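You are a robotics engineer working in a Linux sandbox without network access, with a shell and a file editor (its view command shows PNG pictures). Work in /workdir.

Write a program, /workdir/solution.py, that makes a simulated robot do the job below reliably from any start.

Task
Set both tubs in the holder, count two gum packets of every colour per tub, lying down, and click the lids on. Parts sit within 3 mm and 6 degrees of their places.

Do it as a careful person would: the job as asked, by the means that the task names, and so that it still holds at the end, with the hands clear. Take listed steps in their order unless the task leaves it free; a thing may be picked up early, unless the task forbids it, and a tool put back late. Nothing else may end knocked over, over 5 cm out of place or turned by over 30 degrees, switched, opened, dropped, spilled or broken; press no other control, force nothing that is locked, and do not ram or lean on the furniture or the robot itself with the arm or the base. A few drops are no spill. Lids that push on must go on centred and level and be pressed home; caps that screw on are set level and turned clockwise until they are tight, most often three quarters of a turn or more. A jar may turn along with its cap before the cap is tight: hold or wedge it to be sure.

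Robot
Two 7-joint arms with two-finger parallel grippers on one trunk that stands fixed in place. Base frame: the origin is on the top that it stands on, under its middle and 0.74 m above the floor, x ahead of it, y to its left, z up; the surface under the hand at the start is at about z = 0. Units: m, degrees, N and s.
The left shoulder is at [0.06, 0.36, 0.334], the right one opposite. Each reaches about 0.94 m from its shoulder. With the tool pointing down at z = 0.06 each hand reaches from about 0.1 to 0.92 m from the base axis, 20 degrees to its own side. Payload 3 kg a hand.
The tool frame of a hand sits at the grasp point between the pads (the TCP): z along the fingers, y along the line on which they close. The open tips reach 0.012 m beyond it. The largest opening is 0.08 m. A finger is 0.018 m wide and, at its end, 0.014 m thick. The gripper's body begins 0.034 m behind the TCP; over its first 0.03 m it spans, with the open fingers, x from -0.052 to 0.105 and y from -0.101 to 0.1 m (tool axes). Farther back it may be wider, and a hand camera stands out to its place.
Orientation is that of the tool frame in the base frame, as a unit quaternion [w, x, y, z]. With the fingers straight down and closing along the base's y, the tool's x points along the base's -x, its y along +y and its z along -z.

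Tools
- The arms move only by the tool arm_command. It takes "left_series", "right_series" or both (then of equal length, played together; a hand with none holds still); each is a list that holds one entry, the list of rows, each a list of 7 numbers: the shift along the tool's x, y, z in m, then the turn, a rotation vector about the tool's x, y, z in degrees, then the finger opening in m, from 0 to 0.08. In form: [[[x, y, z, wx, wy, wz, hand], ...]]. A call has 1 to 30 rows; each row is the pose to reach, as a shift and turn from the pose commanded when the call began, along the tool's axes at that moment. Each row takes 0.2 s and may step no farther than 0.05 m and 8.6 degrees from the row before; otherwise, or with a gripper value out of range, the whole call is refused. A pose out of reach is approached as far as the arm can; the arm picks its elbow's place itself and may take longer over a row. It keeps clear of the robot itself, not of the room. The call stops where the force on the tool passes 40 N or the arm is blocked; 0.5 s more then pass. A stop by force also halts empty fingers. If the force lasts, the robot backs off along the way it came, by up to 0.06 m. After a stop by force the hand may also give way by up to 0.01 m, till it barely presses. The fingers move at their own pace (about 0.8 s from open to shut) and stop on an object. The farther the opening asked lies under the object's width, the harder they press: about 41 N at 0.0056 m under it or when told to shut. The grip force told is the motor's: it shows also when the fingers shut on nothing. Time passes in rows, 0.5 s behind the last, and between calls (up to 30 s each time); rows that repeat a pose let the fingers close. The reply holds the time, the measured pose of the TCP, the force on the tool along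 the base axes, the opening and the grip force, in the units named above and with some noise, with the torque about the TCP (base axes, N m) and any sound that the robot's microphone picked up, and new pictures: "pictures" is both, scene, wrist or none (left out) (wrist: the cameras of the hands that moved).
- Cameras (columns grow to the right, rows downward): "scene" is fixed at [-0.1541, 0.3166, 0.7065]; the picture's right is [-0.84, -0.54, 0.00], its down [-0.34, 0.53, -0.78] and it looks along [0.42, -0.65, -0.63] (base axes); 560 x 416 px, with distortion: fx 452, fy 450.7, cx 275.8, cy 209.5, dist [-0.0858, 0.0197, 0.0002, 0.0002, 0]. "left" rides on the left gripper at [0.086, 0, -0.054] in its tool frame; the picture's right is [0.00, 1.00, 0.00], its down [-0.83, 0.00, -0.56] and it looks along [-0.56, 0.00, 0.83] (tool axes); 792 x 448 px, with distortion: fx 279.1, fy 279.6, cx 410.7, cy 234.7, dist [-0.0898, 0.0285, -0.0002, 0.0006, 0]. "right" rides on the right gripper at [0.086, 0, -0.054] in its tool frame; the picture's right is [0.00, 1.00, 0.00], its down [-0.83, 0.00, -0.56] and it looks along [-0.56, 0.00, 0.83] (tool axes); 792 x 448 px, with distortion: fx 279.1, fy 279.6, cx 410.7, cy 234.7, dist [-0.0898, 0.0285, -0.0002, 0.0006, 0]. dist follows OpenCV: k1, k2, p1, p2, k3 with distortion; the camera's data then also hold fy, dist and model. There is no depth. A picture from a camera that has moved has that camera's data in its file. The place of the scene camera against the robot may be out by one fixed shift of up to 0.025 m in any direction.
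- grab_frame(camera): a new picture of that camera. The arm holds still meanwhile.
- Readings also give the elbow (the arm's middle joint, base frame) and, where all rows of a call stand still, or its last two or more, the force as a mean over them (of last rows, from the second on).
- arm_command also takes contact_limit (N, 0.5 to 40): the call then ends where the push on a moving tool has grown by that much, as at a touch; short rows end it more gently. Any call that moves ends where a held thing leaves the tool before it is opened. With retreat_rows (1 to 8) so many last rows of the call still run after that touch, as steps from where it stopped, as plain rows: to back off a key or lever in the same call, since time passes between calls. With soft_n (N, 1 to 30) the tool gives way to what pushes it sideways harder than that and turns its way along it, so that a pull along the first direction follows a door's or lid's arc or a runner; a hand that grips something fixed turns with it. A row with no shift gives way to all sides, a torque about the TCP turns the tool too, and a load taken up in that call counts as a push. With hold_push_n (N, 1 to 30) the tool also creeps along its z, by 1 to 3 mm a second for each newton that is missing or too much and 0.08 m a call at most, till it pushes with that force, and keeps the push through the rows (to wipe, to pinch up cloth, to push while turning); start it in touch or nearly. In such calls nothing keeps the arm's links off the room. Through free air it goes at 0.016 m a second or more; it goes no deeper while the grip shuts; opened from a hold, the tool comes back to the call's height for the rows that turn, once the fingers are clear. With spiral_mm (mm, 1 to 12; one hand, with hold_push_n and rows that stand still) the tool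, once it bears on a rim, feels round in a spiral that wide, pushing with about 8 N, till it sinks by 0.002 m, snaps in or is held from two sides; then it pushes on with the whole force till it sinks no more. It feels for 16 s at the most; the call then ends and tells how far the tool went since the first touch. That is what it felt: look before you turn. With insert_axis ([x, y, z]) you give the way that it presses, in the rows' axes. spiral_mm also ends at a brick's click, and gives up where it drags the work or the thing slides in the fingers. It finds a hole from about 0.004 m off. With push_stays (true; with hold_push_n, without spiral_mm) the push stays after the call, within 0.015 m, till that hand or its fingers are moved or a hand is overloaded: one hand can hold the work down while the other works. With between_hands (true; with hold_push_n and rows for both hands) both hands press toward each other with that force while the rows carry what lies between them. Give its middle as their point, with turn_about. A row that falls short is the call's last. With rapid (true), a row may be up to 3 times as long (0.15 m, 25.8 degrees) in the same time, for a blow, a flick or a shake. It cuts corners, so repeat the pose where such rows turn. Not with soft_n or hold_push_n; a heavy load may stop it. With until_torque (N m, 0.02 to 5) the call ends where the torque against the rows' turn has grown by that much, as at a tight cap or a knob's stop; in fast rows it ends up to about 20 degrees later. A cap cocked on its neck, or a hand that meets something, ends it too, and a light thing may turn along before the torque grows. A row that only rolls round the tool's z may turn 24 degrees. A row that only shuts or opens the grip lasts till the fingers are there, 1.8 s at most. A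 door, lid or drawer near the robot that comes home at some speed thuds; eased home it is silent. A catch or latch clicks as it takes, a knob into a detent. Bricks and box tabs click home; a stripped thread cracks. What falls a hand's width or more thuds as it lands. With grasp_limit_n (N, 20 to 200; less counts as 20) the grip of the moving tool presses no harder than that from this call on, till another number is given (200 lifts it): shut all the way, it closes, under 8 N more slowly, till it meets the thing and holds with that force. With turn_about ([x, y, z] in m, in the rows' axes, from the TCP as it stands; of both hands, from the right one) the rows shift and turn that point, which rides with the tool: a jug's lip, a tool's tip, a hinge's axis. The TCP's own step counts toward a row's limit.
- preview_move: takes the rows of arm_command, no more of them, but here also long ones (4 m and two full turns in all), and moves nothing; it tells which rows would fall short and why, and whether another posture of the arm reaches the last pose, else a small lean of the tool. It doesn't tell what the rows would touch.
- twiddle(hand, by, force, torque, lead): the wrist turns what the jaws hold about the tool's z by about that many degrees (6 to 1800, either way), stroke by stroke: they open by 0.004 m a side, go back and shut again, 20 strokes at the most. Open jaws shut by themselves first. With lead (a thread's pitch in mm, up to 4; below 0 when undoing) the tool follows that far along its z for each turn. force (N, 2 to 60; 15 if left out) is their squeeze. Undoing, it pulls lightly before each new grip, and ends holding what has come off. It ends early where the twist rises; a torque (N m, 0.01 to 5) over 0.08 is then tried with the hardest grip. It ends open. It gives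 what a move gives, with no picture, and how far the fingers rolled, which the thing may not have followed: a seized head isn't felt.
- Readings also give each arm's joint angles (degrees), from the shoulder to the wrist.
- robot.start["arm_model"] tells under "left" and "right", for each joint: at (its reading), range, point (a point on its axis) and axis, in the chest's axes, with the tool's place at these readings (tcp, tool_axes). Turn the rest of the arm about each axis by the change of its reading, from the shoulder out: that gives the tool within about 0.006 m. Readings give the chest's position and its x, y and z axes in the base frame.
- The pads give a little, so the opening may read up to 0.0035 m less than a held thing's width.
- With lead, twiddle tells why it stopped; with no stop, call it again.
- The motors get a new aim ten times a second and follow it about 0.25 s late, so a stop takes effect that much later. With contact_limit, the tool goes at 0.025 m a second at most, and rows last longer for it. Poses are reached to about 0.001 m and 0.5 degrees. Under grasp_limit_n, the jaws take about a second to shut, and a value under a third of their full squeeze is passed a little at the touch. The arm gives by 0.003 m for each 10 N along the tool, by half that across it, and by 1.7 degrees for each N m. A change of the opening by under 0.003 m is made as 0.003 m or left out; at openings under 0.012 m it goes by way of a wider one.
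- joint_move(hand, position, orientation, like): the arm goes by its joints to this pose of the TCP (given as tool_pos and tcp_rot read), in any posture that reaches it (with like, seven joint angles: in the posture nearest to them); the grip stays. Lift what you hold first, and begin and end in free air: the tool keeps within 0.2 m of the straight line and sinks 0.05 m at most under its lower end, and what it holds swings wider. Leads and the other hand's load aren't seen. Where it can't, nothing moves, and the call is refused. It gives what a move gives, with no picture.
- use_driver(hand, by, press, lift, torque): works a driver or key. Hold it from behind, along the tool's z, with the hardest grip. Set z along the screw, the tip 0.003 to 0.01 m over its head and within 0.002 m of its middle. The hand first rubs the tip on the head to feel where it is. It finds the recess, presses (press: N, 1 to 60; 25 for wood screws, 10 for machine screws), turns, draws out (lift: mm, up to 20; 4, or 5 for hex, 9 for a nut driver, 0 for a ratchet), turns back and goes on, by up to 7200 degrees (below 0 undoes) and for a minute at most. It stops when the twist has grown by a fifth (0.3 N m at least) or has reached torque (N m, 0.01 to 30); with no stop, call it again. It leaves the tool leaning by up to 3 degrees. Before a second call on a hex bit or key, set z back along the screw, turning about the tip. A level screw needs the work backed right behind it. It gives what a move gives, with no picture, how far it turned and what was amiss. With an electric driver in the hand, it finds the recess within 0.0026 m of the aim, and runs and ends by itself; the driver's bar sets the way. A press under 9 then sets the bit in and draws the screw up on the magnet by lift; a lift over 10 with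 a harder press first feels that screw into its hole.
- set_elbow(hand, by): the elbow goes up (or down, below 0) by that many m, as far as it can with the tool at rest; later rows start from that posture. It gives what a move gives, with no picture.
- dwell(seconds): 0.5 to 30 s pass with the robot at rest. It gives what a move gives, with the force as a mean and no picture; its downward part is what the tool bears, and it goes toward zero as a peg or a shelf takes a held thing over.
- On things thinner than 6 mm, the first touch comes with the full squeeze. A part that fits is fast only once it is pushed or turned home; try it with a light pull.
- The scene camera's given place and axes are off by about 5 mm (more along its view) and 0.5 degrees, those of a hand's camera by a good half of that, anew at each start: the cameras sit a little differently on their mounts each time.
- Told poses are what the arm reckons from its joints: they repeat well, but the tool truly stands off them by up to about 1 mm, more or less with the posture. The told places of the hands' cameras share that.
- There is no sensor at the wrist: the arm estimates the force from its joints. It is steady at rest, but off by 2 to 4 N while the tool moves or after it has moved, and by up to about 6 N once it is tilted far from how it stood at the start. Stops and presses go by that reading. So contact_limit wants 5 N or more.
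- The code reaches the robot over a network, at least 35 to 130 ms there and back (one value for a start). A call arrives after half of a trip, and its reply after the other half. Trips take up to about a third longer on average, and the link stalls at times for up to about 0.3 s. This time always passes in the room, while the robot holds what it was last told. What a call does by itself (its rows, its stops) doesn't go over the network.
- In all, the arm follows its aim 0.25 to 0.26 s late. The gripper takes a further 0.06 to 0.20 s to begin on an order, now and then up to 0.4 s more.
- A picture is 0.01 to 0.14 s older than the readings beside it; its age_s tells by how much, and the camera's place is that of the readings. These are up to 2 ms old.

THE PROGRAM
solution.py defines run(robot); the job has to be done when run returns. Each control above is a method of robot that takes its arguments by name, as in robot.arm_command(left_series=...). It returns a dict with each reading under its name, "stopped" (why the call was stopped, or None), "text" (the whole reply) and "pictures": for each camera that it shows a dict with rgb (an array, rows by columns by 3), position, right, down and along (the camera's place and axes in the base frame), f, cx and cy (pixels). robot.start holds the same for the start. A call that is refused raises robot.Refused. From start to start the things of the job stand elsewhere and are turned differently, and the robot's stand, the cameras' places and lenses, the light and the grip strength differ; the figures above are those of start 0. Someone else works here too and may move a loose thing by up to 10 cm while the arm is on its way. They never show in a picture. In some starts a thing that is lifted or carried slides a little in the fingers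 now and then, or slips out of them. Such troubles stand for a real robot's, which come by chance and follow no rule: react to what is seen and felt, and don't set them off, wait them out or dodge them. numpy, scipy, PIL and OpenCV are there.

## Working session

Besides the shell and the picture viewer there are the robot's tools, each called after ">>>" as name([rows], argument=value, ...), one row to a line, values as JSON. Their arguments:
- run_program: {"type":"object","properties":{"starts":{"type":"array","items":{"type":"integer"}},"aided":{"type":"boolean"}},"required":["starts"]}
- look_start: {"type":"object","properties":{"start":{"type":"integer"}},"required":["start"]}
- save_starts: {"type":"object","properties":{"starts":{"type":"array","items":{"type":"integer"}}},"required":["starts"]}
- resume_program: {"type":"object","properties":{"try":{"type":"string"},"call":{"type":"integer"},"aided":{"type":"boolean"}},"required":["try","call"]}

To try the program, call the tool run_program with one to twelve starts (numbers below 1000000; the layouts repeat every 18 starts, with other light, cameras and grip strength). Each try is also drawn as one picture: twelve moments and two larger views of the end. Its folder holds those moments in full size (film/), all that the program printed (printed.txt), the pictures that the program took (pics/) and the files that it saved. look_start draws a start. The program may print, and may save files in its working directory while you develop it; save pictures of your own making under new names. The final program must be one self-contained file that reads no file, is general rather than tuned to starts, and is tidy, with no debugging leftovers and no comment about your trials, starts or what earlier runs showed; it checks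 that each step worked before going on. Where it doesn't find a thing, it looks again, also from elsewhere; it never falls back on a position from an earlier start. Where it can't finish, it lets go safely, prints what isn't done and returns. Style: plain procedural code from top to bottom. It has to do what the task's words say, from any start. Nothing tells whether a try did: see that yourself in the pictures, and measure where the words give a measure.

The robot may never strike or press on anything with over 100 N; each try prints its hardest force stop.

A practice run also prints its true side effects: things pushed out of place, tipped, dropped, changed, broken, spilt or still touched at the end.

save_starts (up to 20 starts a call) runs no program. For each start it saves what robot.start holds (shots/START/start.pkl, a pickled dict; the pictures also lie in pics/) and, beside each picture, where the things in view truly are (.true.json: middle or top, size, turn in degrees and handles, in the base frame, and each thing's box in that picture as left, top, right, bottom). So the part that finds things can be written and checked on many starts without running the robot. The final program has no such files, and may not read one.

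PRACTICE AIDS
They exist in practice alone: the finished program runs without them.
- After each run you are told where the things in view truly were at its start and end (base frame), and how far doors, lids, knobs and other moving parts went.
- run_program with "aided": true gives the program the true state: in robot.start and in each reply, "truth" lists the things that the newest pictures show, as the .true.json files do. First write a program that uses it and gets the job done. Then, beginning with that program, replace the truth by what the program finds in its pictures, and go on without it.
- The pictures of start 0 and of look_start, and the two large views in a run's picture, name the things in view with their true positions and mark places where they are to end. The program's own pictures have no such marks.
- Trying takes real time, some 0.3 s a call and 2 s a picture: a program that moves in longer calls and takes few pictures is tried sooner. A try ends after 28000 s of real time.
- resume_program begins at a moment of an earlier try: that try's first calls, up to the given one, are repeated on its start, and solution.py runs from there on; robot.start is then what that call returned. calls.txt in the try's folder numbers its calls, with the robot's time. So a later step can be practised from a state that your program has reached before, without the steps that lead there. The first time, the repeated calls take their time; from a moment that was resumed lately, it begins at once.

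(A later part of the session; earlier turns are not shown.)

```bash
cd /workdir; cat dev/see.py
```

```text
# ---------------------------------------------------------------- pictures

def make_view(hand, picture, tool, opening):
    """A picture as log colours (red/green, green/blue, lightness), with its camera, which is taken to ride rigidly on the tool."""
    eye = moved(*apply(tool, ARMS[hand].setdefault("camera", apply(inv(tool), picture["position"]))))
    eye[:3, :3] = Rotation.from_matrix(np.array([picture[k] for k in ("right", "down", "along")]).T).as_matrix()
    light = np.log(cv2.GaussianBlur(picture["rgb"].astype(np.float32), (0, 0), 0.8) + 4)
    tone = np.dstack([light[..., 0] - light[..., 1], light[..., 1] - light[..., 2], light.mean(2)])
    return {"hand": hand, "eye": eye, "tool": tool, "opening": opening, "tone": tone, "dist": picture["dist"],
            "focus": np.array([picture["f"], picture["fy"]]), "middle": np.array([picture["cx"], picture["cy"]])}


def eye_of(view):
    return view["eye"] @ MOUNT[view["hand"]]


def bearings(view, points):
    local = apply(inv(eye_of(view)), points)
    return (local[..., :2] / np.maximum(local[..., 2:], 1e-3)).clip(-9, 9)


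def pixels(view, points):
    x, y = np.moveaxis(bearings(view, points), -1, 0)
    k1, k2, p1, p2, k3 = view["dist"]
    r = x * x + y * y
    gain = 1 + r * (k1 + r * (k2 + r * k3))
    bent = np.stack([x * gain + 2 * p1 * x * y + p2 * (r + 2 * x * x), y * gain + p1 * (r + 2 * y * y) + 2 * p2 * x * y], -1)
    return (bent * view["focus"] + view["middle"]).clip(-9999, 9999)


def tones(view, at):
    """Colours at these pixels, relative to the bare table; NaN where the picture shows nothing."""
    flat = at.reshape(-1, at.shape[-2], 2).astype(np.float32)
    if flat.size == 0:
        return np.zeros(at.shape[:-1] + (3,))
    found = cv2.remap(view["tone"], flat[..., 0], flat[..., 1], cv2.INTER_LINEAR, borderValue=(np.nan,) * 3)
    return found.reshape(at.shape[:-1] + (3,)) - TABLE_TONE[view["hand"]]


def unbent(view):
    """For each pixel, where it would lie in a wide picture without distortion."""
    if view["hand"] not in UNBENT:
        height, width = view["tone"].shape[:2]
        matrix = np.c_[np.r_[np.diag(view["focus"]), [(0, 0)]], np.r_[view["middle"], 1]]
        at = grid(np.arange(width), np.arange(height))[..., :2].transpose(1, 0, 2).reshape(-1, 1, 2)
        flat = cv2.undistortPoints(at, matrix, np.array(view["dist"], float)).reshape(height, width, 2)
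        UNBENT[view["hand"]] = (flat * 300 + (700, 450)).astype(np.float32)
    return UNBENT[view["hand"]]


def without(view, solids, grow=3):
    """The view with these convex solids (each given by its corners) blanked out."""
    hidden = np.zeros((900, 1400), np.uint8)
    for points in solids:
        edges = (points[:, None, None] + (points - points[:, None])[:, :, None] * np.linspace(0, 0.5, 8)[:, None]).reshape(-1, 3)
        local = apply(inv(eye_of(view)), edges)
        ahead = local[local[:, 2] > 0.02]
        if len(ahead):
            cv2.fillConvexPoly(hidden, cv2.convexHull((ahead[:, :2] / ahead[:, 2:] * 300 + (700, 450)).round().astype(np.int32)), 1)
    hidden = cv2.dilate(cv2.remap(hidden, unbent(view), None, cv2.INTER_NEAREST), np.ones((2 * grow + 1,) * 2, np.uint8))
    return {**view, "tone": np.where(hidden[..., None] > 0, np.float32("nan"), view["tone"])}


def without_hand(view):
    half = view["opening"] / 2
    finger = np.array([(x, half + y, z) for x in (-0.0105, 0.0105) for y, z in FINGER_PROFILE])
    view = without(view, [apply(view["tool"], finger * (1, side, 1)) for side in (1, -1)], 2)
    view["tone"][int(pixels(view, apply(view["tool"], (0.02, 0, -0.034)))[1]) - 12:] = np.nan
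    return view


def bare(view):
    """The view without the robot."""
    return without(without_hand(view), [corners(box) for box in MAST_BOXES + FOOT_BOXES])


# ---------------------------------------------------------------- outlines

def match_outline(view, pose, shape, cue, reach):
    """Looks for the edge of a convex shape in the picture, within reach pixels of where the pose puts it."""
    flat = bearings(view, apply(pose, shape))
    hull = cv2.convexHull(flat.astype(np.float32), returnPoints=False)[:, 0]
    points, along = [], []
    for i, j in zip(hull, np.roll(hull, -1)):
        count = int(min(norm(flat[j] - flat[i]) * view["focus"][0] / 3, 60))
        points += [shape[i] + (shape[j] - shape[i]) * k / (count + 1) for k in range(1, count + 1)]
        along += [(shape[j] - shape[i]) * 1e-3] * count
    points, along = np.reshape(points, (-1, 3)), np.reshape(along, (-1, 3))
    at = pixels(view, apply(pose, points))
    ahead = pixels(view, apply(pose, points + along)) - at
    ahead /= norm(ahead, axis=1, keepdims=True) + 1e-12
    inward = np.c_[-ahead[:, 1], ahead[:, 0]]
    steps = np.arange(-reach - 2, reach + 2.1, 0.5)
    profile = sum(tones(view, (at + side * ahead)[:, None] + steps[:, None] * inward[:, None]) for side in (-1.5, 0, 1.5)) @ cue / 3
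    rise = profile[:, 6:] - profile[:, :-6]
    seen = np.isfinite(rise).all(1)
    points, at, inward, rise = points[seen], at[seen], inward[seen], rise[seen]
    steps = steps[3:-3]
    peak = np.argmax((rise * (1 - 0.3 * (steps / reach) ** 2))[:, 1:-1], 1) + 1
    before, top, after = (rise[np.arange(len(peak)), peak + k] for k in (-1, 0, 1))
    offset = steps[peak] + 0.25 * ((after - before) / np.maximum(2 * top - before - after, 1e-6)).clip(-1, 1)
    return {"view": view, "points": points, "inward": inward, "target": at + offset[:, None] * inward, "weight": top.clip(0, 1)}


def misses(match, pose):
    return ((pixels(match["view"], apply(pose, match["points"])) - match["target"]) * match["inward"]).sum(1)


def fit_outline(views, pose, outlines, freedom=ON_TABLE, reaches=(8, 4, 2)):
    """Moves the pose till its outlines lie on the pictures' edges; also gives the share of them that does."""
    free = np.flatnonzero(freedom)
    spread = np.array(freedom, float)[free]
    change = np.zeros(len(free))

    pivot = levelled(pose @ moved(*outlines[0][0].mean(0)))
    pivot[2, 3] = apply(pose, outlines[0][0])[:, 2].mean()
    held = inv(pivot) @ pose

    def posed(change):
        return pivot @ nudge(np.eye(6)[:, free] @ change) @ held

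    for reach in reaches:
        matches = [match_outline(view, posed(change), shape, np.array(cue), reach) for view in views for shape, cue in outlines]
        matches = [match for match in matches if len(match["points"])]
        if sum(len(match["points"]) for match in matches) < 12:
            return pose, 0.0
        change = least_squares(lambda c: np.concatenate([misses(m, posed(c)) * m["weight"] for m in matches] + [c / spread]),
                               change, loss="cauchy", f_scale=max(reach / 4, 0.5), xtol=1e-3, ftol=1e-4).x
    good = [m["weight"] * (abs(misses(m, posed(change))) < 1.2) for m in matches]
    return posed(change), float(np.concatenate(good).mean())


def pad_matches(views, reach):
    """The outer edges of the wide open finger pads."""
    matches = [match_outline(view, view["tool"], OPEN_PAD * (1, side, 1), np.array([0, 0, -2.5]), reach) for view in views for side in (1, -1)]
    return [{**match, "weight": match["weight"] * (abs(match["points"][:, 1]) > 0.042)} for match in matches]


def fit_pads(hand, views, change):
    """Moves the camera on its mount, from this change on, till the pads' edges fit; also gives how well they do."""
    def errors(change):
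        MOUNT[hand] = nudge(change)
        return np.concatenate([misses(m, m["view"]["tool"]) * m["weight"] for m in pads] + [change / (2.5, 2.5, 2.5, 0.03, 0.03, 0.1)])

    for reach in (10, 4, 2):
        MOUNT[hand] = nudge(change)
        pads = pad_matches(views, reach)
        change = least_squares(errors, change, loss="soft_l1", xtol=1e-2, ftol=1e-3).x
    MOUNT[hand] = nudge(change)
    return change, sum((m["weight"] * (abs(misses(m, m["view"]["tool"])) < 1)).sum() for m in pads)


def calibrate(hand, views):
    """Finds roughly how the camera sits on its mount from the finger pads, and the table's colour in it."""
    views = [view for view in views if view["hand"] == hand]
    TABLE_TONE[hand] = np.zeros(3)
    fits = [fit_pads(hand, views, np.array([x, y, z, 0, 0, 0.0])) for x in (-4, 0, 4) for y in (-4, 0, 4) for z in (-6, 0, 6)]
    MOUNT[hand] = nudge(max(fits, key=lambda fit: fit[1])[0])
    top = grid(np.arange(0.12, 0.45, 0.01), np.arange(-0.45, 0.6, 0.01))
    TABLE_TONE[hand] = np.nanmedian([tones(view, pixels(view, top)) for view in views], axis=(0, 1, 2))


def calibrate_finely(hand, views, pose, others):
    """Fits the camera's mount together with the holder's pose, to views of it from several sides; gives that pose."""
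    (shape, cue), = MODELS["holder"]["outlines"]
    change = np.r_[difference(np.eye(4), MOUNT[hand]), 0, 0, 0]

    def posed(change):
        MOUNT[hand] = nudge(change[:6])
        return pose @ frame("z", change[8], (*change[6:8] / 1000, 0))

    def errors(change):
        holder = posed(change)
        return np.concatenate([misses(m, holder) * m["weight"] for m in edges] + [misses(m, m["view"]["tool"]) * m["weight"] for m in pads]
                              + [change / (2.5, 2.5, 2.5, 0.2, 0.2, 0.2, 30, 30, 20)])

    for reach in (14, 8, 4, 2):
        edges = [match_outline(without(bare(view), others), posed(change), shape, np.array(cue), reach) for view in views]
        pads = pad_matches(views[:2], 3)
        change = least_squares(errors, change, loss="cauchy", f_scale=max(reach / 4, 0.7)).x
    return posed(change)


# ---------------------------------------------------------------- searching the table

def grid(xs, ys, z=0.0):
    return np.stack(np.meshgrid(xs, ys, [z], indexing="ij"), -1)[:, :, 0]


def likeness(tone, look):
    """0 to 1: how much a colour, taken relative to the table, is that of a kind of thing."""
    red, yellow, light = np.moveaxis(tone, -1, 0)
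    value = {
        "wood": lambda: 4 * abs(red) + 4 * yellow.clip(0) + 2 * (-yellow - 0.15).clip(0),
        "clear": lambda: np.minimum(np.minimum(-11 * (red + yellow), 4 + 15 * np.minimum(red, yellow)), 3 + 4 * light),
        "card": lambda: np.maximum(-7 * (red + yellow), 6 * abs(red) - 0.3),
        "red": lambda: np.minimum(2 * red - 0.5, 2 - 3 * abs(yellow)),
        "green": lambda: -2.5 * red - 0.4,
        "orange": lambda: 2.5 * yellow - 0.7,
        "purple": lambda: np.minimum(-2.5 * yellow - 0.4, 5 * red),
        "white": lambda: np.minimum(np.minimum(-7 * yellow, 1.5 - 5 * abs(red + 0.04)), 1.2 + 3 * light),
        "odd": lambda: np.maximum(np.maximum(5 * red + 2 * yellow.clip(0), -3 * red), -2 * light - 1.0),
    }[look]()
    return value.clip(0, 1)


def against_surround(layer, step, window):
    """Takes the slowly changing colour of the light out of a chart of the table."""
    skip = max(int(window / 9 / step), 1)
    coarse = np.pad(layer[::skip, ::skip], ((4, 4), (4, 4), (0, 0)), constant_values=np.nan)
    around = np.lib.stride_tricks.sliding_window_view(coarse, (9, 9), (0, 1))
    usual = np.nan_to_num(quantile(np.moveaxis(around.reshape(*around.shape[:3], 81), -1, 0), 0.5))
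    return layer - cv2.resize(usual.clip((-0.15, -0.2, -0.8), (0.15, 0.2, 0.8)), layer.shape[1::-1])


def quantile(layers, share):
    """That quantile of the layers that hold a value, place by place."""
    rank = (np.maximum(np.isfinite(layers).sum(0) - 1, 0) * share).astype(int)
    return np.take_along_axis(np.sort(layers, 0), rank[None], 0)[0]


def chart_of(views, model, area):
    """The table from above, showing how much each place looks like the model in the views."""
    step = min(min(model["size"][:2]) / 8, 0.003)
    xs, ys = np.arange(area[0], area[1], step), np.arange(area[2], area[3], step)
    layers = [tones(view, pixels(view, grid(xs, ys, z))) for view in views for z in model["levels"]]
    if "window" in model:
        layers = [against_surround(layer, step, model["window"]) for layer in layers]
    chart = quantile(likeness(np.array(layers), model["look"]), model["quantile"])
    return np.nan_to_num(chart).astype(np.float32), xs, ys, step


def search(views, model, area):
    """Poses at which a rectangle of the model's size and look stands out from the table, the best first."""
    chart, xs, ys, step = chart_of(views, model, area)
    half, band = np.array(model["size"][:2]) / 2, model["band"]
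    span = int((np.hypot(*half) + 0.012) / step) + 1
    offsets = grid(*[np.arange(-span, span + 1) * step] * 2)
    yaws, scores = model.get("yaws", np.arange(-90, 90, 7.5)), []
    for yaw in yaws:
        local = apply(frame("z", -yaw), offsets)[..., :2]
        sides = []
        for axis, sign in ((0, -1), (1, 1), (1, -1), (0, 1))[:model.get("sides", 4)]:
            out = sign * local[..., axis] - half[axis]
            beside = abs(local[..., 1 - axis]) < half[1 - axis]
            inner, outer = beside & (out < 0) & (out > -band), beside & (out > 0.002) & (out < 0.012)
            sides.append(cv2.filter2D(chart, -1, (inner / inner.sum() - outer / outer.sum()).astype(np.float32)))
        scores.append(0.6 * np.mean(sides, 0) + 0.4 * np.min(sides, 0))
    best, turn = np.max(scores, 0), np.argmax(scores, 0)
    found = []
    while len(found) < 6 and best.max() > 0.12:
        i, j = np.unravel_index(best.argmax(), best.shape)
        found.append((frame("z", yaws[turn[i, j]], (xs[i], ys[j], 0)), float(best[i, j])))
        best[np.hypot(*np.meshgrid(xs - xs[i], ys - ys[j], indexing="ij")) < max(half[1], 0.015)] = 0
    return found


def nearest(views, pose, count=3):
    return sorted(views, key=lambda view: norm(view["eye"][:3, 3] - pose[:3, 3]))[:count]


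def find(views, kind, area=WORK_AREA):
    """All things of a kind that the views show standing on the table, the surest first."""
    model, found = MODELS[kind], []
    for guess, score in search(views, model, area):
        fits = [fit_outline(nearest(views, guess), guess @ frame("z", turn), model["outlines"], reaches=model.get("reaches", (8, 4, 2)))
                for turn in model.get("turns", (0,))]
        pose, support = max(fits, key=lambda fit: fit[1])
        found.append({"kind": kind, "pose": pose, "sure": (support + score) / 2})
    kept = []
    for thing in sorted(found, key=lambda thing: -thing["sure"]):
        if thing["sure"] > model["least"] and all(apart(thing["pose"], other["pose"]) > max(model["size"][1] * 0.8, 0.015) for other in kept):
            kept.append(thing)
    return kept


def lumps(views, model, area):
    """The middles of the lumps of space that have the model's look from nearly all sides, the likeliest first."""
    heights, width = np.arange(0.004, 0.11, 0.006), np.median(model["size"])
    charts = [chart_of(views, {**model, "levels": (z,), "quantile": 0.25}, area) for z in heights]
    _, xs, ys, step = charts[0]
    space = np.array([grid(xs, ys, z) for z in heights])
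    filled = gaussian_filter(np.array([chart[0] for chart in charts]), width / np.array([0.024, 2.2 * step, 2.2 * step]), mode="constant")
    found = []
    while len(found) < 3 and filled.max() > 0.02:
        found.append(moved(*space[np.unravel_index(filled.argmax(), filled.shape)]))
        filled[norm(space[..., :2] - found[-1][:2, 3], axis=-1) < 1.1 * width] = 0
    return found


def top_shown(views, kind, pose):
    """How well the pictures bear out that the thing's top is where this pose has it. A label that faces down can't show."""
    if "top" not in MODELS[kind]:
        return pose[2, 2]
    if kind == "lid" and pose[2, 2] < -0.5:
        return 0.35
    return fit_outline(views, pose, [MODELS[kind]["top"]], (1,) * 6, (4, 2))[1] + 0.05 * pose[2, 2]


def fit_any_way(views, kind, middle):
    """The thing of this kind that is at about this place, however it lies; None if there is none."""
    outline = MODELS[kind]["outlines"][:1]
    centre = moved(*outline[0][0].mean(0))
    fits = sorted((fit_outline(views, middle @ turn @ inv(centre), outline, ANY_WAY, (20, 10, 4)) for turn in ATTITUDES), key=lambda fit: -fit[1])
    pose, support = max((fit_outline(views, pose, outline, ANY_WAY) for pose, _ in fits[:4]), key=lambda fit: fit[1])
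    pose = max((pose, pose @ centre @ frame("x", 180) @ inv(centre)), key=lambda pose: top_shown(views, kind, pose))
    if support < MODELS[kind]["loose"] or kind in PACKETS and tipped(pose):
        return None
    thing = {"kind": kind, "pose": pose, "sure": support}
    if lies_flat(thing):
        settle(thing)
    elif kind in PACKETS:
        thing["pose"] = levelled(pose @ centre, max((pose @ centre)[2, 3] - centre[2, 3], 0))
    return thing


def solid(thing):
    """The corners of the room that a thing takes up."""
    if thing["kind"] == "card":
        return apply(thing["pose"], np.r_[CARD_FACE, CARD_FOOT])
    length, width, height = MODELS[thing["kind"]]["size"]
    return apply(thing["pose"], block(length, width, 0, 0.029 if thing["kind"] == "rack" else height))


def clutter(views):
    """Tall boxes round whatever else stands on the table."""
    chart, xs, ys, step = chart_of(views, MODELS["clutter"], (0.1,) + WORK_AREA[1:])
    covered = cv2.morphologyEx((chart > 0.5).astype(np.uint8), cv2.MORPH_OPEN, np.ones((5, 5), np.uint8))
    boxes = []
    for contour in cv2.findContours(covered, cv2.RETR_EXTERNAL, cv2.CHAIN_APPROX_SIMPLE)[0]:
        (x, y), size, yaw = cv2.minAreaRect(np.c_[xs[contour[:, 0, 1]], ys[contour[:, 0, 0]]].astype(np.float32))
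        boxes.append((frame("z", yaw, (x, y, CLUTTER_HEIGHT / 2)), np.r_[np.array(size) / 2 + 0.008, CLUTTER_HEIGHT / 2]))
    return boxes


def colour_at(views, pose):
    """The colour of the packet that stands at this pose, or None."""
    points = apply(pose, [(x, 0, z) for x in np.linspace(-0.014, 0.014, 8) for z in (0.013, 0.018)])
    seen = np.concatenate([tones(view, pixels(view, points)) for view in views])
    seen = seen[np.isfinite(seen[:, 0])]
    shares = {colour: likeness(seen, colour).sum() / max(len(seen), 6) for colour in ROW}
    best = max(shares, key=shares.get)
    return best if shares[best] > 0.3 else None


def clear_entry(view, pose, guess):
    """The place along a tub (mm), as near to the guess as may be, where a packet clears those that are in it."""
    along = np.arange(-12, 12.1, 0.5)
    seen = np.nan_to_num(tones(view, pixels(view, apply(pose, grid((guess + along) / 1000, np.arange(-0.012, 0.0121, 0.002), 0.015)))))
    taken = np.median(norm(seen - np.median(seen[abs(along) <= 1.5], 0), axis=2), 1) > 0.2
    low, high = max(along[taken & (along < -1.5)], default=-12), min(along[taken & (along > 1.5)], default=12)
    middle = (low + high) / 2
    return np.clip(guess + np.clip(0, min(low + 6, middle), max(high - 6, middle)), -8, 8)
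```

```bash
cd /workdir; cat dev/plan.py
```

```text
# ---------------------------------------------------------------- keeping clear

def things_of(*kinds):
    return [thing for thing in THINGS if thing["kind"] in kinds]


def all_but(*ignored):
    return [thing for thing in THINGS if not any(thing is other for other in ignored) and thing["pose"] is not None]


def box_of(thing):
    if thing["kind"] == "card":
        return thing["pose"] @ frame("y", 29, (CARD_FACE[0, 0], 0, 0)) @ moved(0.073, 0, 0.152), np.array([0.075, 0.212, 0.154])
    size = np.array(MODELS[thing["kind"]]["size"])
    return thing["pose"] @ moved(z=size[2] / 2), size / 2


def lies_flat(thing):
    """Whether the thing rests on the bare table with one of its sides."""
    middle, half = box_of(thing)
    axis = abs(middle[2, :3]).argmax()
    return abs(middle[2, axis]) > 0.99 and middle[2, 3] < half[axis] + 0.005


def settle(thing):
    """Makes the pose of a thing that lies flat exact in height and tilt."""
    middle, half = box_of(thing)
    up = middle[2, :3].round()
    lean = np.degrees(np.cross(up, middle[2, :3]))
    place(thing, moved(z=half @ abs(up) - middle[2, 3]) @ middle @ nudge(np.r_[0, 0, 0, lean]) @ moved(z=-half[2]))


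def obstacles(*ignored):
    return MAST_BOXES + FIXED + [box_of(thing) for thing in all_but(*ignored)]


def box_gaps(middles, radii, boxes):
    """The least distance from each set of balls to the boxes."""
    least = np.ones(len(middles))
    low, high = middles.min((0, 1)), middles.max((0, 1))
    for pose, half in boxes:
        extent = abs(pose[:3, :3]) @ half + np.max(radii) + 0.05
        if (pose[:3, 3] + extent > low).all() and (pose[:3, 3] - extent < high).all():
            beyond = abs((middles - pose[:3, 3]) @ pose[:3, :3]) - half
            distance = np.sqrt((beyond.clip(0) ** 2).sum(-1)) + beyond.max(-1).clip(None, 0)
            least = np.minimum(least, (distance - radii).min(-1))
    return least


def ball_gaps(middles, radii, others, other_radii):
    return (norm(middles[:, :, None] - others[:, None], axis=-1) - radii[:, None] - other_radii).min((1, 2))


def surface(kind):
    """Points all over a thing, in its frame."""
    length, width, height = MODELS[kind]["size"]
    return np.concatenate([grid(np.linspace(-length, length, 5) / 2, np.linspace(-width, width, 4) / 2, z).reshape(-1, 3) for z in (0, height)])


def tool_room(tools, opening, boxes, load=None):
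    """How far the hand, and what it holds, keeps from the room and the arms' feet at each of these poses."""
    tools = np.array(tools)
    balls = np.concatenate([HAND_BALLS] + [(FINGER_BALLS + (0, opening / 2, 0, 0)) * (1, side, 1, 1) for side in (1, -1)])
    wider = np.where(np.arange(len(balls)) < len(HAND_BALLS), 0, 0.022)
    if load:
        points = apply(load["hold"], surface(load["thing"]["kind"]))
        balls, wider = np.r_[balls, np.c_[points, np.zeros(len(points))]], np.r_[wider, np.full(len(points), -0.015)]
    middles, radii = balls[:, :3] @ tools[:, :3, :3].transpose(0, 2, 1) + tools[:, None, :3, 3], balls[:, 3]
    table = (middles[..., 2] - radii)[:, :len(HAND_BALLS)].min(1)
    palm = PALM @ tools[:, :3, :3].transpose(0, 2, 1) + tools[:, None, :3, 3]
    return np.minimum.reduce([box_gaps(middles, radii, boxes), ball_gaps(middles, radii + wider, FOOT_BALLS[None, :, :3], FOOT_BALLS[:, 3]),
                              ball_gaps(palm, np.zeros(len(PALM)), FOOT_TOPS[None], 0.146), table])


def arm_balls(hand, joints):
    frames = link_frames(hand, joints)
    return np.stack([frames[int(link)][:, :3] @ (x, y, z, 1) for link, x, y, z, _ in ARM_BALLS], 1)


def arm_room(hand, joints, boxes, other_joints=PARKED):
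    """How far the links keep from the room and from the robot in each of these postures."""
    middles, radii = arm_balls(hand, joints), ARM_BALLS[:, 4]
    links, outer = slice(UPPER_ARM.stop, -4), slice(UPPER_ARM.stop, None)
    own = ball_gaps(middles[:, FOREARM], radii[FOREARM], middles[:, UPPER_ARM], radii[UPPER_ARM])
    other = ball_gaps(middles[:, outer], radii[outer], arm_balls(OTHER[hand], other_joints), radii)
    room = np.minimum(box_gaps(middles[:, links], radii[links], boxes), (middles[..., 2] - radii)[:, links].min(1))
    shoulder = norm(middles[:, FOREARM.start] - ARM_FOOT[OTHER[hand]] - (0, 0, LINK_D[0]), axis=1)
    return np.minimum.reduce([own - 0.014, other - 0.014, room - 0.01, shoulder - 0.314])


def squeeze(room):
    """The cost of having only so much room."""
    return np.where(room < 0.003, np.inf, 6 * (1 - room / 0.016).clip(0) ** 2)


def strain(hand, joints):
    """The cost of each posture: near the joints' ends, with elbow or wrist swung out, or like one that could not be reached."""
    slack = np.minimum(joints - JOINT_LOW, JOINT_HIGH - joints)
    costs = (((10 - slack).clip(0) / 5) ** 2).sum(1) + ((joints[:, [0, 2, 4]] / (130, 80, 80)) ** 2).sum(1)
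    twist, bend = abs(joints[:, 4]), joints[:, 5]
    costs += ((20 - bend) / 10).clip(0, 1) * ((twist - 25) / 5).clip(0) + ((abs(joints[:, 2]) - 55) / 7).clip(0, 4)
    costs[(twist > 100) | (twist > 40) & (bend < 15)] = np.inf
    for barred in ARMS[hand]["barred"]:
        costs[abs(joints - barred).max(1) < 10] = np.inf
    return costs


def next_posture(hand, tool, joints, boxes):
    """The posture that the arm can slide into from these joints on its way to a pose nearby, and its cost."""
    options = postures(hand, tool, joints[6] + np.arange(-45, 45.1, 1.5))
    options = options[abs(options - joints).max(1) < 50]
    if len(options) == 0:
        return None, np.inf
    costs = strain(hand, options) + squeeze(arm_room(hand, options, boxes))
    best = np.argmin(costs + (((options - joints) / 30) ** 2).sum(1))
    return options[best], costs[best]


def best_posture(hand, tools, boxes):
    """The posture at the first of these poses from which the arm follows them all most easily, and its cost."""
    options = postures(hand, tools[-1])
    options = options[np.argsort(strain(hand, options))[:100]]
    if len(options) == 0:
        return None, np.inf
    costs = strain(hand, options) + squeeze(arm_room(hand, options, boxes))
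    for _ in range(3):
        joints, worst = options[np.argmin(costs)], costs.min()
        costs[abs(options - joints).max(1) < 25] = np.inf
        for tool in tools[-2::-1]:
            if np.isfinite(worst):
                joints, cost = next_posture(hand, tool, joints, boxes)
                worst = max(worst, cost)
        if np.isfinite(worst):
            return joints, float(worst)
    return None, np.inf


def stopovers(hand, start, goal):
    """Postures that may serve on the way: drawn in and raised, or near the ends with the elbow anywhere."""
    found = [np.array([[swing, lift, 0, bend, 0, 180 - lift - bend, roll]]) for swing in range(-105, 91, 15)
             for lift, bend in ((-15, 135), (-15, 110), (5, 135)) for roll in (start[6], (start[6] + goal[6]) / 2, goal[6])]
    for tool in link_frames(hand, np.array([start, (start + goal) / 2, goal]))[-1]:
        for x, z in ((0, 0.07), (0, 0.16), (0.07, 0.05), (0.12, 0.12), (-0.08, 0.1)):
            options = postures(hand, moved(x, 0, z) @ tool)
            costs = strain(hand, options)
            while len(costs) and costs.min() < 12:
                found.append(options[[np.argmin(costs)]])
                costs[abs(options - found[-1]).max(1) < 25] = np.inf
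    return np.concatenate(found)


def plan_route(hand, goal):
    """Postures that lead to the goal's in clear straight moves of the joints, or None."""
    arm, boxes = ARMS[hand], obstacles()
    ends = np.array([arm["joints"], goal])
    upright = min(0.82 if arm["load"] else 0.45, *(-link_frames(hand, ends)[-1][:, 2, 2] - 0.04))

    def along(a, b):
        return np.linspace(a, b, int(abs(b - a).max() / 3) + 3)

    def room(joints):
        tools = link_frames(hand, joints)[-1]
        return np.minimum.reduce([tool_room(tools, max(arm["opening"], 0), boxes, arm["load"]), tools[:, 2, 3] - 0.09,
                                  arm_room(hand, joints, boxes, ARMS[OTHER[hand]]["joints"]), -tools[:, 2, 2] - upright])

    def hops(a, b):
        places = link_frames(hand, along(a, b))[-1][:, :3, 3]
        stray = norm(places - np.linspace(places[0], places[-1], len(places)), axis=1).max()
        if stray < 0.13 and places[:, 2].min() > min(places[0, 2], places[-1, 2]) - 0.03:
            return [np.array([a, b])]
        return hops(a, (a + b) / 2) + hops((a + b) / 2, b)

    def clear(a, b):
        joints = along(a, b)
        needed = np.min(end_rooms - 0.002 + abs(joints[:, None] - ends).max(2) * 0.0003, 1).clip(None, 0.02)
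        return (all((room(joints[part]) > needed[part]).all() for part in (slice(1, None, 5), slice(None)))
                and all(abs(move - refused).max() > 15 for move in hops(a, b) for refused in arm["refused"]))

    end_rooms = room(ends)
    if clear(*ends):
        return [move[1] for move in hops(*ends)]
    vias = stopovers(hand, *ends)
    nodes = np.r_[ends, vias[(room(vias) > 0.02) & np.isfinite(strain(hand, vias))]]
    lengths = norm(nodes[:, None] - nodes, axis=2) + 60
    order, came_from = [(0, 0, 0, 0)], {}
    for _ in range(2500):
        while order and order[0][2] in came_from:
            heapq.heappop(order)
        if not order:
            break
        _, length, node, before = heapq.heappop(order)
        if node == 0 or clear(nodes[before], nodes[node]):
            came_from[node] = before
            for other in set(range(len(nodes))) - set(came_from):
                further = length + lengths[node, other]
                heapq.heappush(order, (further + 1.5 * lengths[other, 1] * (other != 1), further, other, node))
        if 1 in came_from:
            route, node = [], 1
            while node:
                route, node = [move[1] for move in hops(nodes[came_from[node]], nodes[node])] + route, came_from[node]
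            return route
    return None


# ---------------------------------------------------------------- choosing grips

def grip(penalty, opening, width, z, turn, pitch=0, roll=0, x=0.0, y=0.0, sink=0.0):
    """tool: the hand's pose in the thing's frame. sink: how much lower the fingertips are to meet the ground.
    hold: the thing's pose in the hand, once the pads have squared it."""
    return {"penalty": penalty, "opening": opening, "width": width, "tool": down(z, turn, pitch, roll, x, y), "sink": sink,
            "hold": inv(down(z - sink, turn, pitch, 0, x, y)), "name": (opening, turn, pitch, roll, x, y)}


def plain_grips(kind):
    """Grips with which a thing can go straight to its place."""
    if kind in ROW:
        return [grip(abs(pitch) / 4 + abs(roll) / 6, 0.028, 0.008, 0.0265, turn, pitch, roll)
                for turn in (0, 180) for pitch in (0, 8, -8, 14, -14) for roll in (0, 6, -6, 11, -11)]
    if kind in FLAT:
        return [grip(abs(pitch) / 3 + (opening < 0.04), opening, 0.021, 0.024, turn, pitch, sink=0.012)
                for turn in (0, 180) for pitch in (0, 8, -8) for opening in (0.042, 0.032)]
    z, pitches = {"tub": (0.052, (0, 10, -10, 20, -20)), "lid": (0.02, (0, 10, -10))}[kind]
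    return [grip(abs(pitch) / 8 + abs(x) * 100 + (opening < 0.08), opening, 0.058, z, turn, pitch, 0, x)
            for turn in (0, 180) for pitch in pitches for x in (0, 0.01, -0.01) for opening in (0.08, 0.07)]


def turning_grips(kind):
    """Grips at the edges all round a tub or a lid, across its width and, for a tub, from floor to rim."""
    half, grips = np.array(MODELS[kind]["size"]) / 2, []
    for across, depth in ((frame(), 0.012), (frame("x", 90), 0.004))[:2 if kind == "tub" else 1]:
        for pitch in range(0, 360, 15):
            for turn in (0, 180):
                tool = across @ down(0, turn, pitch)
                way, width = tool[:3, 2].round(3), 2 * half @ abs(tool[:3, 1])
                inset = np.minimum(2 * half - 0.002 - abs(tool[:3, :3]) @ (0.009, 0, 0.012), depth)
                tool = moved(*(0, 0, half[2]) - np.sign(way) * (half - inset)) @ tool
                grips.append({"penalty": 0, "opening": 0.08, "width": width, "tool": tool, "sink": 0, "hold": inv(tool), "name": (depth, turn, pitch)})
    return grips


def slides(thing):
    return (thing["kind"] in SLID or tipped(thing["pose"])) and lies_flat(thing)


def awkward_grips(thing):
    """Grips that serve only to move a thing to where it is easier to get at. A rack is slid by one of its blocks, other things under the fingertips."""
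    kind, leans = thing["kind"], (0, 15, -15, 28, -28, 40, -40)
    if kind == "rack":
        return [grip(abs(pitch) / 12 + abs(x) * 15, 0.06, 0.05, 0.0205, turn, pitch, 0, x, y)
                for x in (0, 0.046, -0.046, 0.084, -0.084) for y in (0.039, -0.039) for turn in (0, 180) for pitch in leans[:5]]
    if slides(thing):
        middle = box_of(thing)[0]
        top = inv(thing["pose"]) @ levelled(middle, 2 * middle[2, 3])
        tips = [grip(abs(pitch) / 10 + abs(x) * 60, 0.02, 0, 0.012, turn, pitch, 0, x)
                for turn in range(0, 360, 20) for pitch in leans[:3] for x in (0, 0.015, -0.015)]
        return [{**tip, "tool": top @ tip["tool"]} for tip in tips]
    if tipped(thing["pose"]):
        return turning_grips(kind)
    if kind in ROW:
        return ([grip(abs(pitch) / 20 + abs(roll) / 8 + abs(x) * 50, 0.028, 0.008, 0.0225, turn, pitch, roll, x)
                 for turn in (0, 180) for pitch in leans for roll in (0, 11, -11) for x in (0, 0.015, -0.015)]
                + [grip(2 + abs(pitch) / 20, 0.064, 0.046, 0.0225, turn, pitch) for turn in (90, 270) for pitch in leans])
    if kind in FLAT:
        return [grip(abs(pitch) / 10 + abs(x) * 50, width + 0.016, width, 0.024, turn + flip, pitch, 0, x, sink=0.012)
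                for turn, width, x in ((0, 0.021, 0), (0, 0.021, 0.013), (0, 0.021, -0.013), (90, 0.046, 0)) for flip in (0, 180) for pitch in leans[:3]]
    if kind == "tub":
        return ([grip(abs(pitch) / 20 + abs(x) * 50, 0.074, 0.058, 0.054, turn, pitch, 0, x)
                 for turn in (0, 180) for pitch in leans for x in (0, 0.02, -0.02)]
                + [grip(2 + abs(pitch) / 20, 0.026, 0.003, 0.057, turn + flip, pitch, 0, side * x, side * y)
                   for turn, x, y in ((0, 0, 0.0275), (90, 0.0375, 0)) for flip in (0, 180) for side in (1, -1) for pitch in leans[:5]])
    return [grip(abs(pitch) / 20 + abs(x) * 50, 0.074, 0.058, 0.02, turn, pitch, 0, x)
            for turn in (0, 180) for pitch in leans for x in (0, 0.015, -0.015, 0.03, -0.03)]


def approaches(tool):
    """Ways down to a pose, as (penalty, [hover, ready, pose]): from straight above, or from the side away from a foot."""
    foot = min(ARM_FOOT.values(), key=lambda foot: norm(tool[:2, 3] - foot[:2]))
    away = (tool[:2, 3] - foot[:2]) / norm(tool[:2, 3] - foot[:2])
    return [(shift * 20, [moved(*away * shift, max(HOVER - tool[2, 3], 0.07)) @ tool, moved(z=READY) @ tool, tool])
            for shift in ((0, 0.04, 0.08) if norm(tool[:2, 3] - foot[:2]) < 0.3 else (0,))]


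def filled_in(stops):
    return [stops[0]] + [pose for a, b in zip(stops, stops[1:]) for pose in between(a, b, 3)]


def steep(tool):
    return tool[2, 2] < -0.4


def hand_change(hand):
    return float(norm(ARMS[hand]["joints"] - PARKED) < 30)


def plan_pick(thing, grips, limit, onward):
    """The easiest way to take the thing, counting the cost of what is to follow; None if all cost more than the limit."""
    boxes, options, later = obstacles(thing), [], {}
    for grip in (grip for grip in grips if steep(thing["pose"] @ grip["tool"])):
        for penalty, stops in approaches(thing["pose"] @ grip["tool"]):
            cost = grip["penalty"] + penalty + squeeze(tool_room(filled_in(stops), grip["opening"], boxes).min())
            options += [(cost + hand_change(hand), hand, grip, stops, (hand, grip["name"], penalty)) for hand in HANDS]
    best = None
    for cost, hand, grip, stops, name in sorted(options, key=lambda option: option[0]):
        held = (hand, grip["hold"].tobytes())
        if cost + later.get(held, 0) < limit and name not in thing.get("failed", ()):
            joints, effort = best_posture(hand, stops, boxes)
            if cost + effort < limit and held not in later:
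                later[held] = onward(hand, grip)
            cost += effort + later.get(held, 0)
            if cost < limit:
                limit, best = cost, {"thing": thing, "hand": hand, "grip": grip, "stops": stops, "joints": joints, "name": name, "cost": cost}
    return best


def on_table(pose, opening):
    """A goal. touches: the things that the hand may come near there. opening: the fingers' as they let go."""
    return {"pose": pose, "touches": [], "opening": opening, "hover": HOVER}


def plan_put(hand, thing, hold, goal):
    """The easier of the two ways round to bring a held thing down on the goal."""
    boxes = obstacles(thing, *goal["touches"])
    ways = []
    for turn in (0, 180):
        tool = goal["pose"] @ frame("z", turn) @ inv(hold)
        stops = [moved(z=max(goal["hover"] - tool[2, 3], 0.04)) @ tool, tool]
        cost = squeeze(tool_room(filled_in(stops), goal["opening"], boxes, {"thing": thing, "hold": hold}).min()) if steep(tool) else np.inf
        joints, effort = best_posture(hand, stops, boxes) if np.isfinite(cost) else (None, np.inf)
        ways.append({"turn": turn, "joints": joints, "cost": float(cost + effort)})
    return min(ways, key=lambda way: way["cost"])


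def plan_delivery(things, goals, limit):
    """The easiest way to bring one of the things straight to one of the goals."""
    best = None
    for thing in things:
        for goal in goals:
            way = plan_pick(thing, plain_grips(thing["kind"]), limit, lambda hand, grip: plan_put(hand, thing, grip["hold"], goal)["cost"])
            if way:
                limit, best = way["cost"], {**way, "goal": goal}
    return best


def place(thing, pose):
    """Notes a thing's new pose; what stands on it goes along."""
    for rider in THINGS:
        if rider.get("on") is thing:
            place(rider, pose @ inv(thing["pose"]) @ rider["pose"])
    thing["pose"] = pose


def table_room(thing, poses):
    """How far the thing would keep from each of the others and from the table's edge, at each of these poses."""
    length, width, height = MODELS[thing["kind"]]["size"]
    levels = (0, height / 2, height) if tipped(poses[0]) else (height / 2,)
    points = np.concatenate([grid(np.linspace(-length, length, 13) / 2, np.linspace(-width, width, 11) / 2, z).reshape(-1, 3) for z in levels])
    points = np.array([apply(pose, points) for pose in poses])
    riders = [other for other in THINGS if other.get("on") is thing]
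    tabs = [(holder["pose"], HOLDER_TABS) for holder in things_of("holder")]
    gaps = [box_gaps(points, 0, [box]) for box in obstacles(thing, *riders) + FOOT_BOXES + tabs]
    return np.array(gaps + [points[..., 0].min(1) - WORK_AREA[0]]).T


def slide_places(thing):
    """Poses to which the thing can be slid, the handiest first."""
    pose, middle = thing["pose"], box_of(thing)[0][:3, 3]
    steps = [(abs(far - 0.033) + abs(turn) * 0.0008, frame("z", turn, middle + apply(frame("z", way), (far, 0, 0))) @ moved(*-middle) @ pose)
             for far in (0.02, 0.033, 0.055, 0.08, 0.12, 0.17) for way in range(0, 360, 30) for turn in (0, 18, -18, 40, -40)]
    least = np.minimum(table_room(thing, [pose]) - 0.001, 0.006)
    return [goal for _, goal in sorted(steps, key=lambda step: step[0]) if (table_room(thing, between(pose, goal, 6)) > least).all()]


def free_places(thing, near):
    """Poses on the bare table with room all round for the thing, the nearest first."""
    spots = [frame("z", turn, (x, y, 0)) for x in np.arange(0.2, 0.6, 0.05) for y in np.arange(-0.7, 0.7, 0.05) for turn in (0, 90, 45, 135)]
    return sorted((spot for spot, room in zip(spots, table_room(thing, spots).min(1)) if room > 0.035), key=lambda spot: apart(spot, near))[::3]


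def resting_poses(thing, lies, near):
    """Poses at free places of the table in which the thing lies in one of these ways."""
    length, width, height = MODELS[thing["kind"]]["size"]
    lies = [moved(z=-apply(lie, block(length, width, -height / 2, height / 2))[:, 2].min()) @ lie @ moved(z=-height / 2) for lie in lies]
    spots = free_places(thing, near)[:60]
    return [spot @ frame("z", turn) @ lie for lie in lies for spot in spots for turn in (0, 180)]


def resting_place(hand, thing, hold, opening, poses):
    """The first of these poses in which the hand can easily set the thing down, or None."""
    return next((pose for pose in poses if plan_put(hand, thing, hold, on_table(pose, opening))["cost"] < 8), None)


def plan_turning(thing, lies):
    """A way to take a thing that has tipped over and to set it down in one of these lies."""
    def onward(hand, grip):
        pose = places[hand, grip["name"]] = resting_place(hand, thing, grip["hold"], grip["opening"], poses)
        return np.inf if pose is None else sum(8 * (1 - abs((at @ grip["tool"])[2, 2])) ** 2 for at in (thing["pose"], pose))

    for lie in lies:
        places, poses = {}, resting_poses(thing, [lie], thing["pose"])
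        way = plan_pick(thing, turning_grips(thing["kind"]), HARD, onward)
        if way:
            return {**way, "to": places[way["hand"], way["grip"]["name"]]}
    return None


def plan_righting(thing):
    """A way to turn a thing that has tipped over toward standing, or else to move it to where that can be done."""
    start, lies = thing["pose"], LIES[thing["kind"]]
    now = int(np.argmax([abs(lie[2, :2]) @ abs(start[2, :2]) + lie[2, 2] * start[2, 2] for lie in lies]))
    way = plan_turning(thing, lies[:max(now, 1)])
    for pose in [] if way else slide_places(thing)[::3] if slides(thing) else resting_poses(thing, [lies[now]], start)[:24]:
        failed = thing.pop("failed", [])
        place(thing, pose)
        helps = plan_turning(thing, lies[:now])
        thing.update(pose=start, failed=failed)
        way = plan_shift(thing, pose) if helps else None
        if way:
            break
    return way


def plan_shift(thing, pose):
    """The easiest way to slide or carry the thing to this pose on the table."""
    start, boxes = thing["pose"], obstacles(thing)

    def carried(hand, grip):
        return plan_put(hand, thing, grip["hold"], on_table(pose, grip["opening"]))["cost"]

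    def slid(hand, grip):
        tools = [step @ grip["tool"] for step in [start] + between(start, pose, 3)]
        tools.append(moved(z=READY) @ tools[-1])
        cost = squeeze(tool_room(tools, grip["opening"], still).min())
        return cost + (best_posture(hand, tools[::-1], boxes)[1] if np.isfinite(cost) else 0)

    still = obstacles(thing, *[other for other in THINGS if other.get("on") is thing])
    way = plan_pick(thing, awkward_grips(thing), HARD, slid if slides(thing) else carried)
    return way and {**way, "to": pose}


def plan_easing(thing, goals):
    """A way to move the thing, or the rack that it stands in, so that it can then be brought to one of the goals."""
    if tipped(thing["pose"]):
        return plan_righting(thing)
    for mover in [thing["on"], thing] if thing.get("on") else [thing]:
        start, tries = mover["pose"], 0
        if not plan_pick(mover, awkward_grips(mover), HARD, lambda hand, grip: 0):
            continue
        for pose in (slide_places(mover) if slides(mover) else free_places(mover, start))[:150]:
            place(mover, pose)
            helps = plan_delivery([thing], goals, EASY - 3)
            place(mover, start)
            way = plan_shift(mover, pose) if helps else None
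            tries += bool(helps)
            if way:
                return way
            if tries > 12:
                break
    return None


def plan_looks(spot, hands=HANDS):
    """Postures from which a hand's camera sees this spot, one for each side, the easiest first."""
    boxes, found = obstacles(), []
    tall = [box for box in boxes + FOOT_BOXES if corners(box)[:, 2].max() > 0.1]
    for turn in range(0, 360, 45):
        for back in (0.02, 0.1, 0.19):
            tool = frame("z", turn, (*spot[:2, 3], 0)) @ down(0.2, x=-back)
            sight = np.linspace(apply(tool, CAMERA), spot[:3, 3] + (0, 0, 0.03), 12)
            if tool_room([tool], 0.08, boxes)[0] > 0.02 and box_gaps(sight[None], 0, tall)[0] > 0.015:
                for hand in hands:
                    joints, cost = best_posture(hand, [tool], boxes)
                    cost += back * 15 + hand_change(hand) * 2 + (0.5 if turn % 180 else 0) + (1 if turn % 90 else 0)
                    found += [(cost + norm(joints - ARMS[hand]["joints"]) / 300, hand, joints, turn)] if np.isfinite(cost) else []
    best = {}
    for _, hand, joints, turn in sorted(found, key=lambda look: look[0]):
        best.setdefault(turn, (hand, joints))
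    return list(best.values())
```

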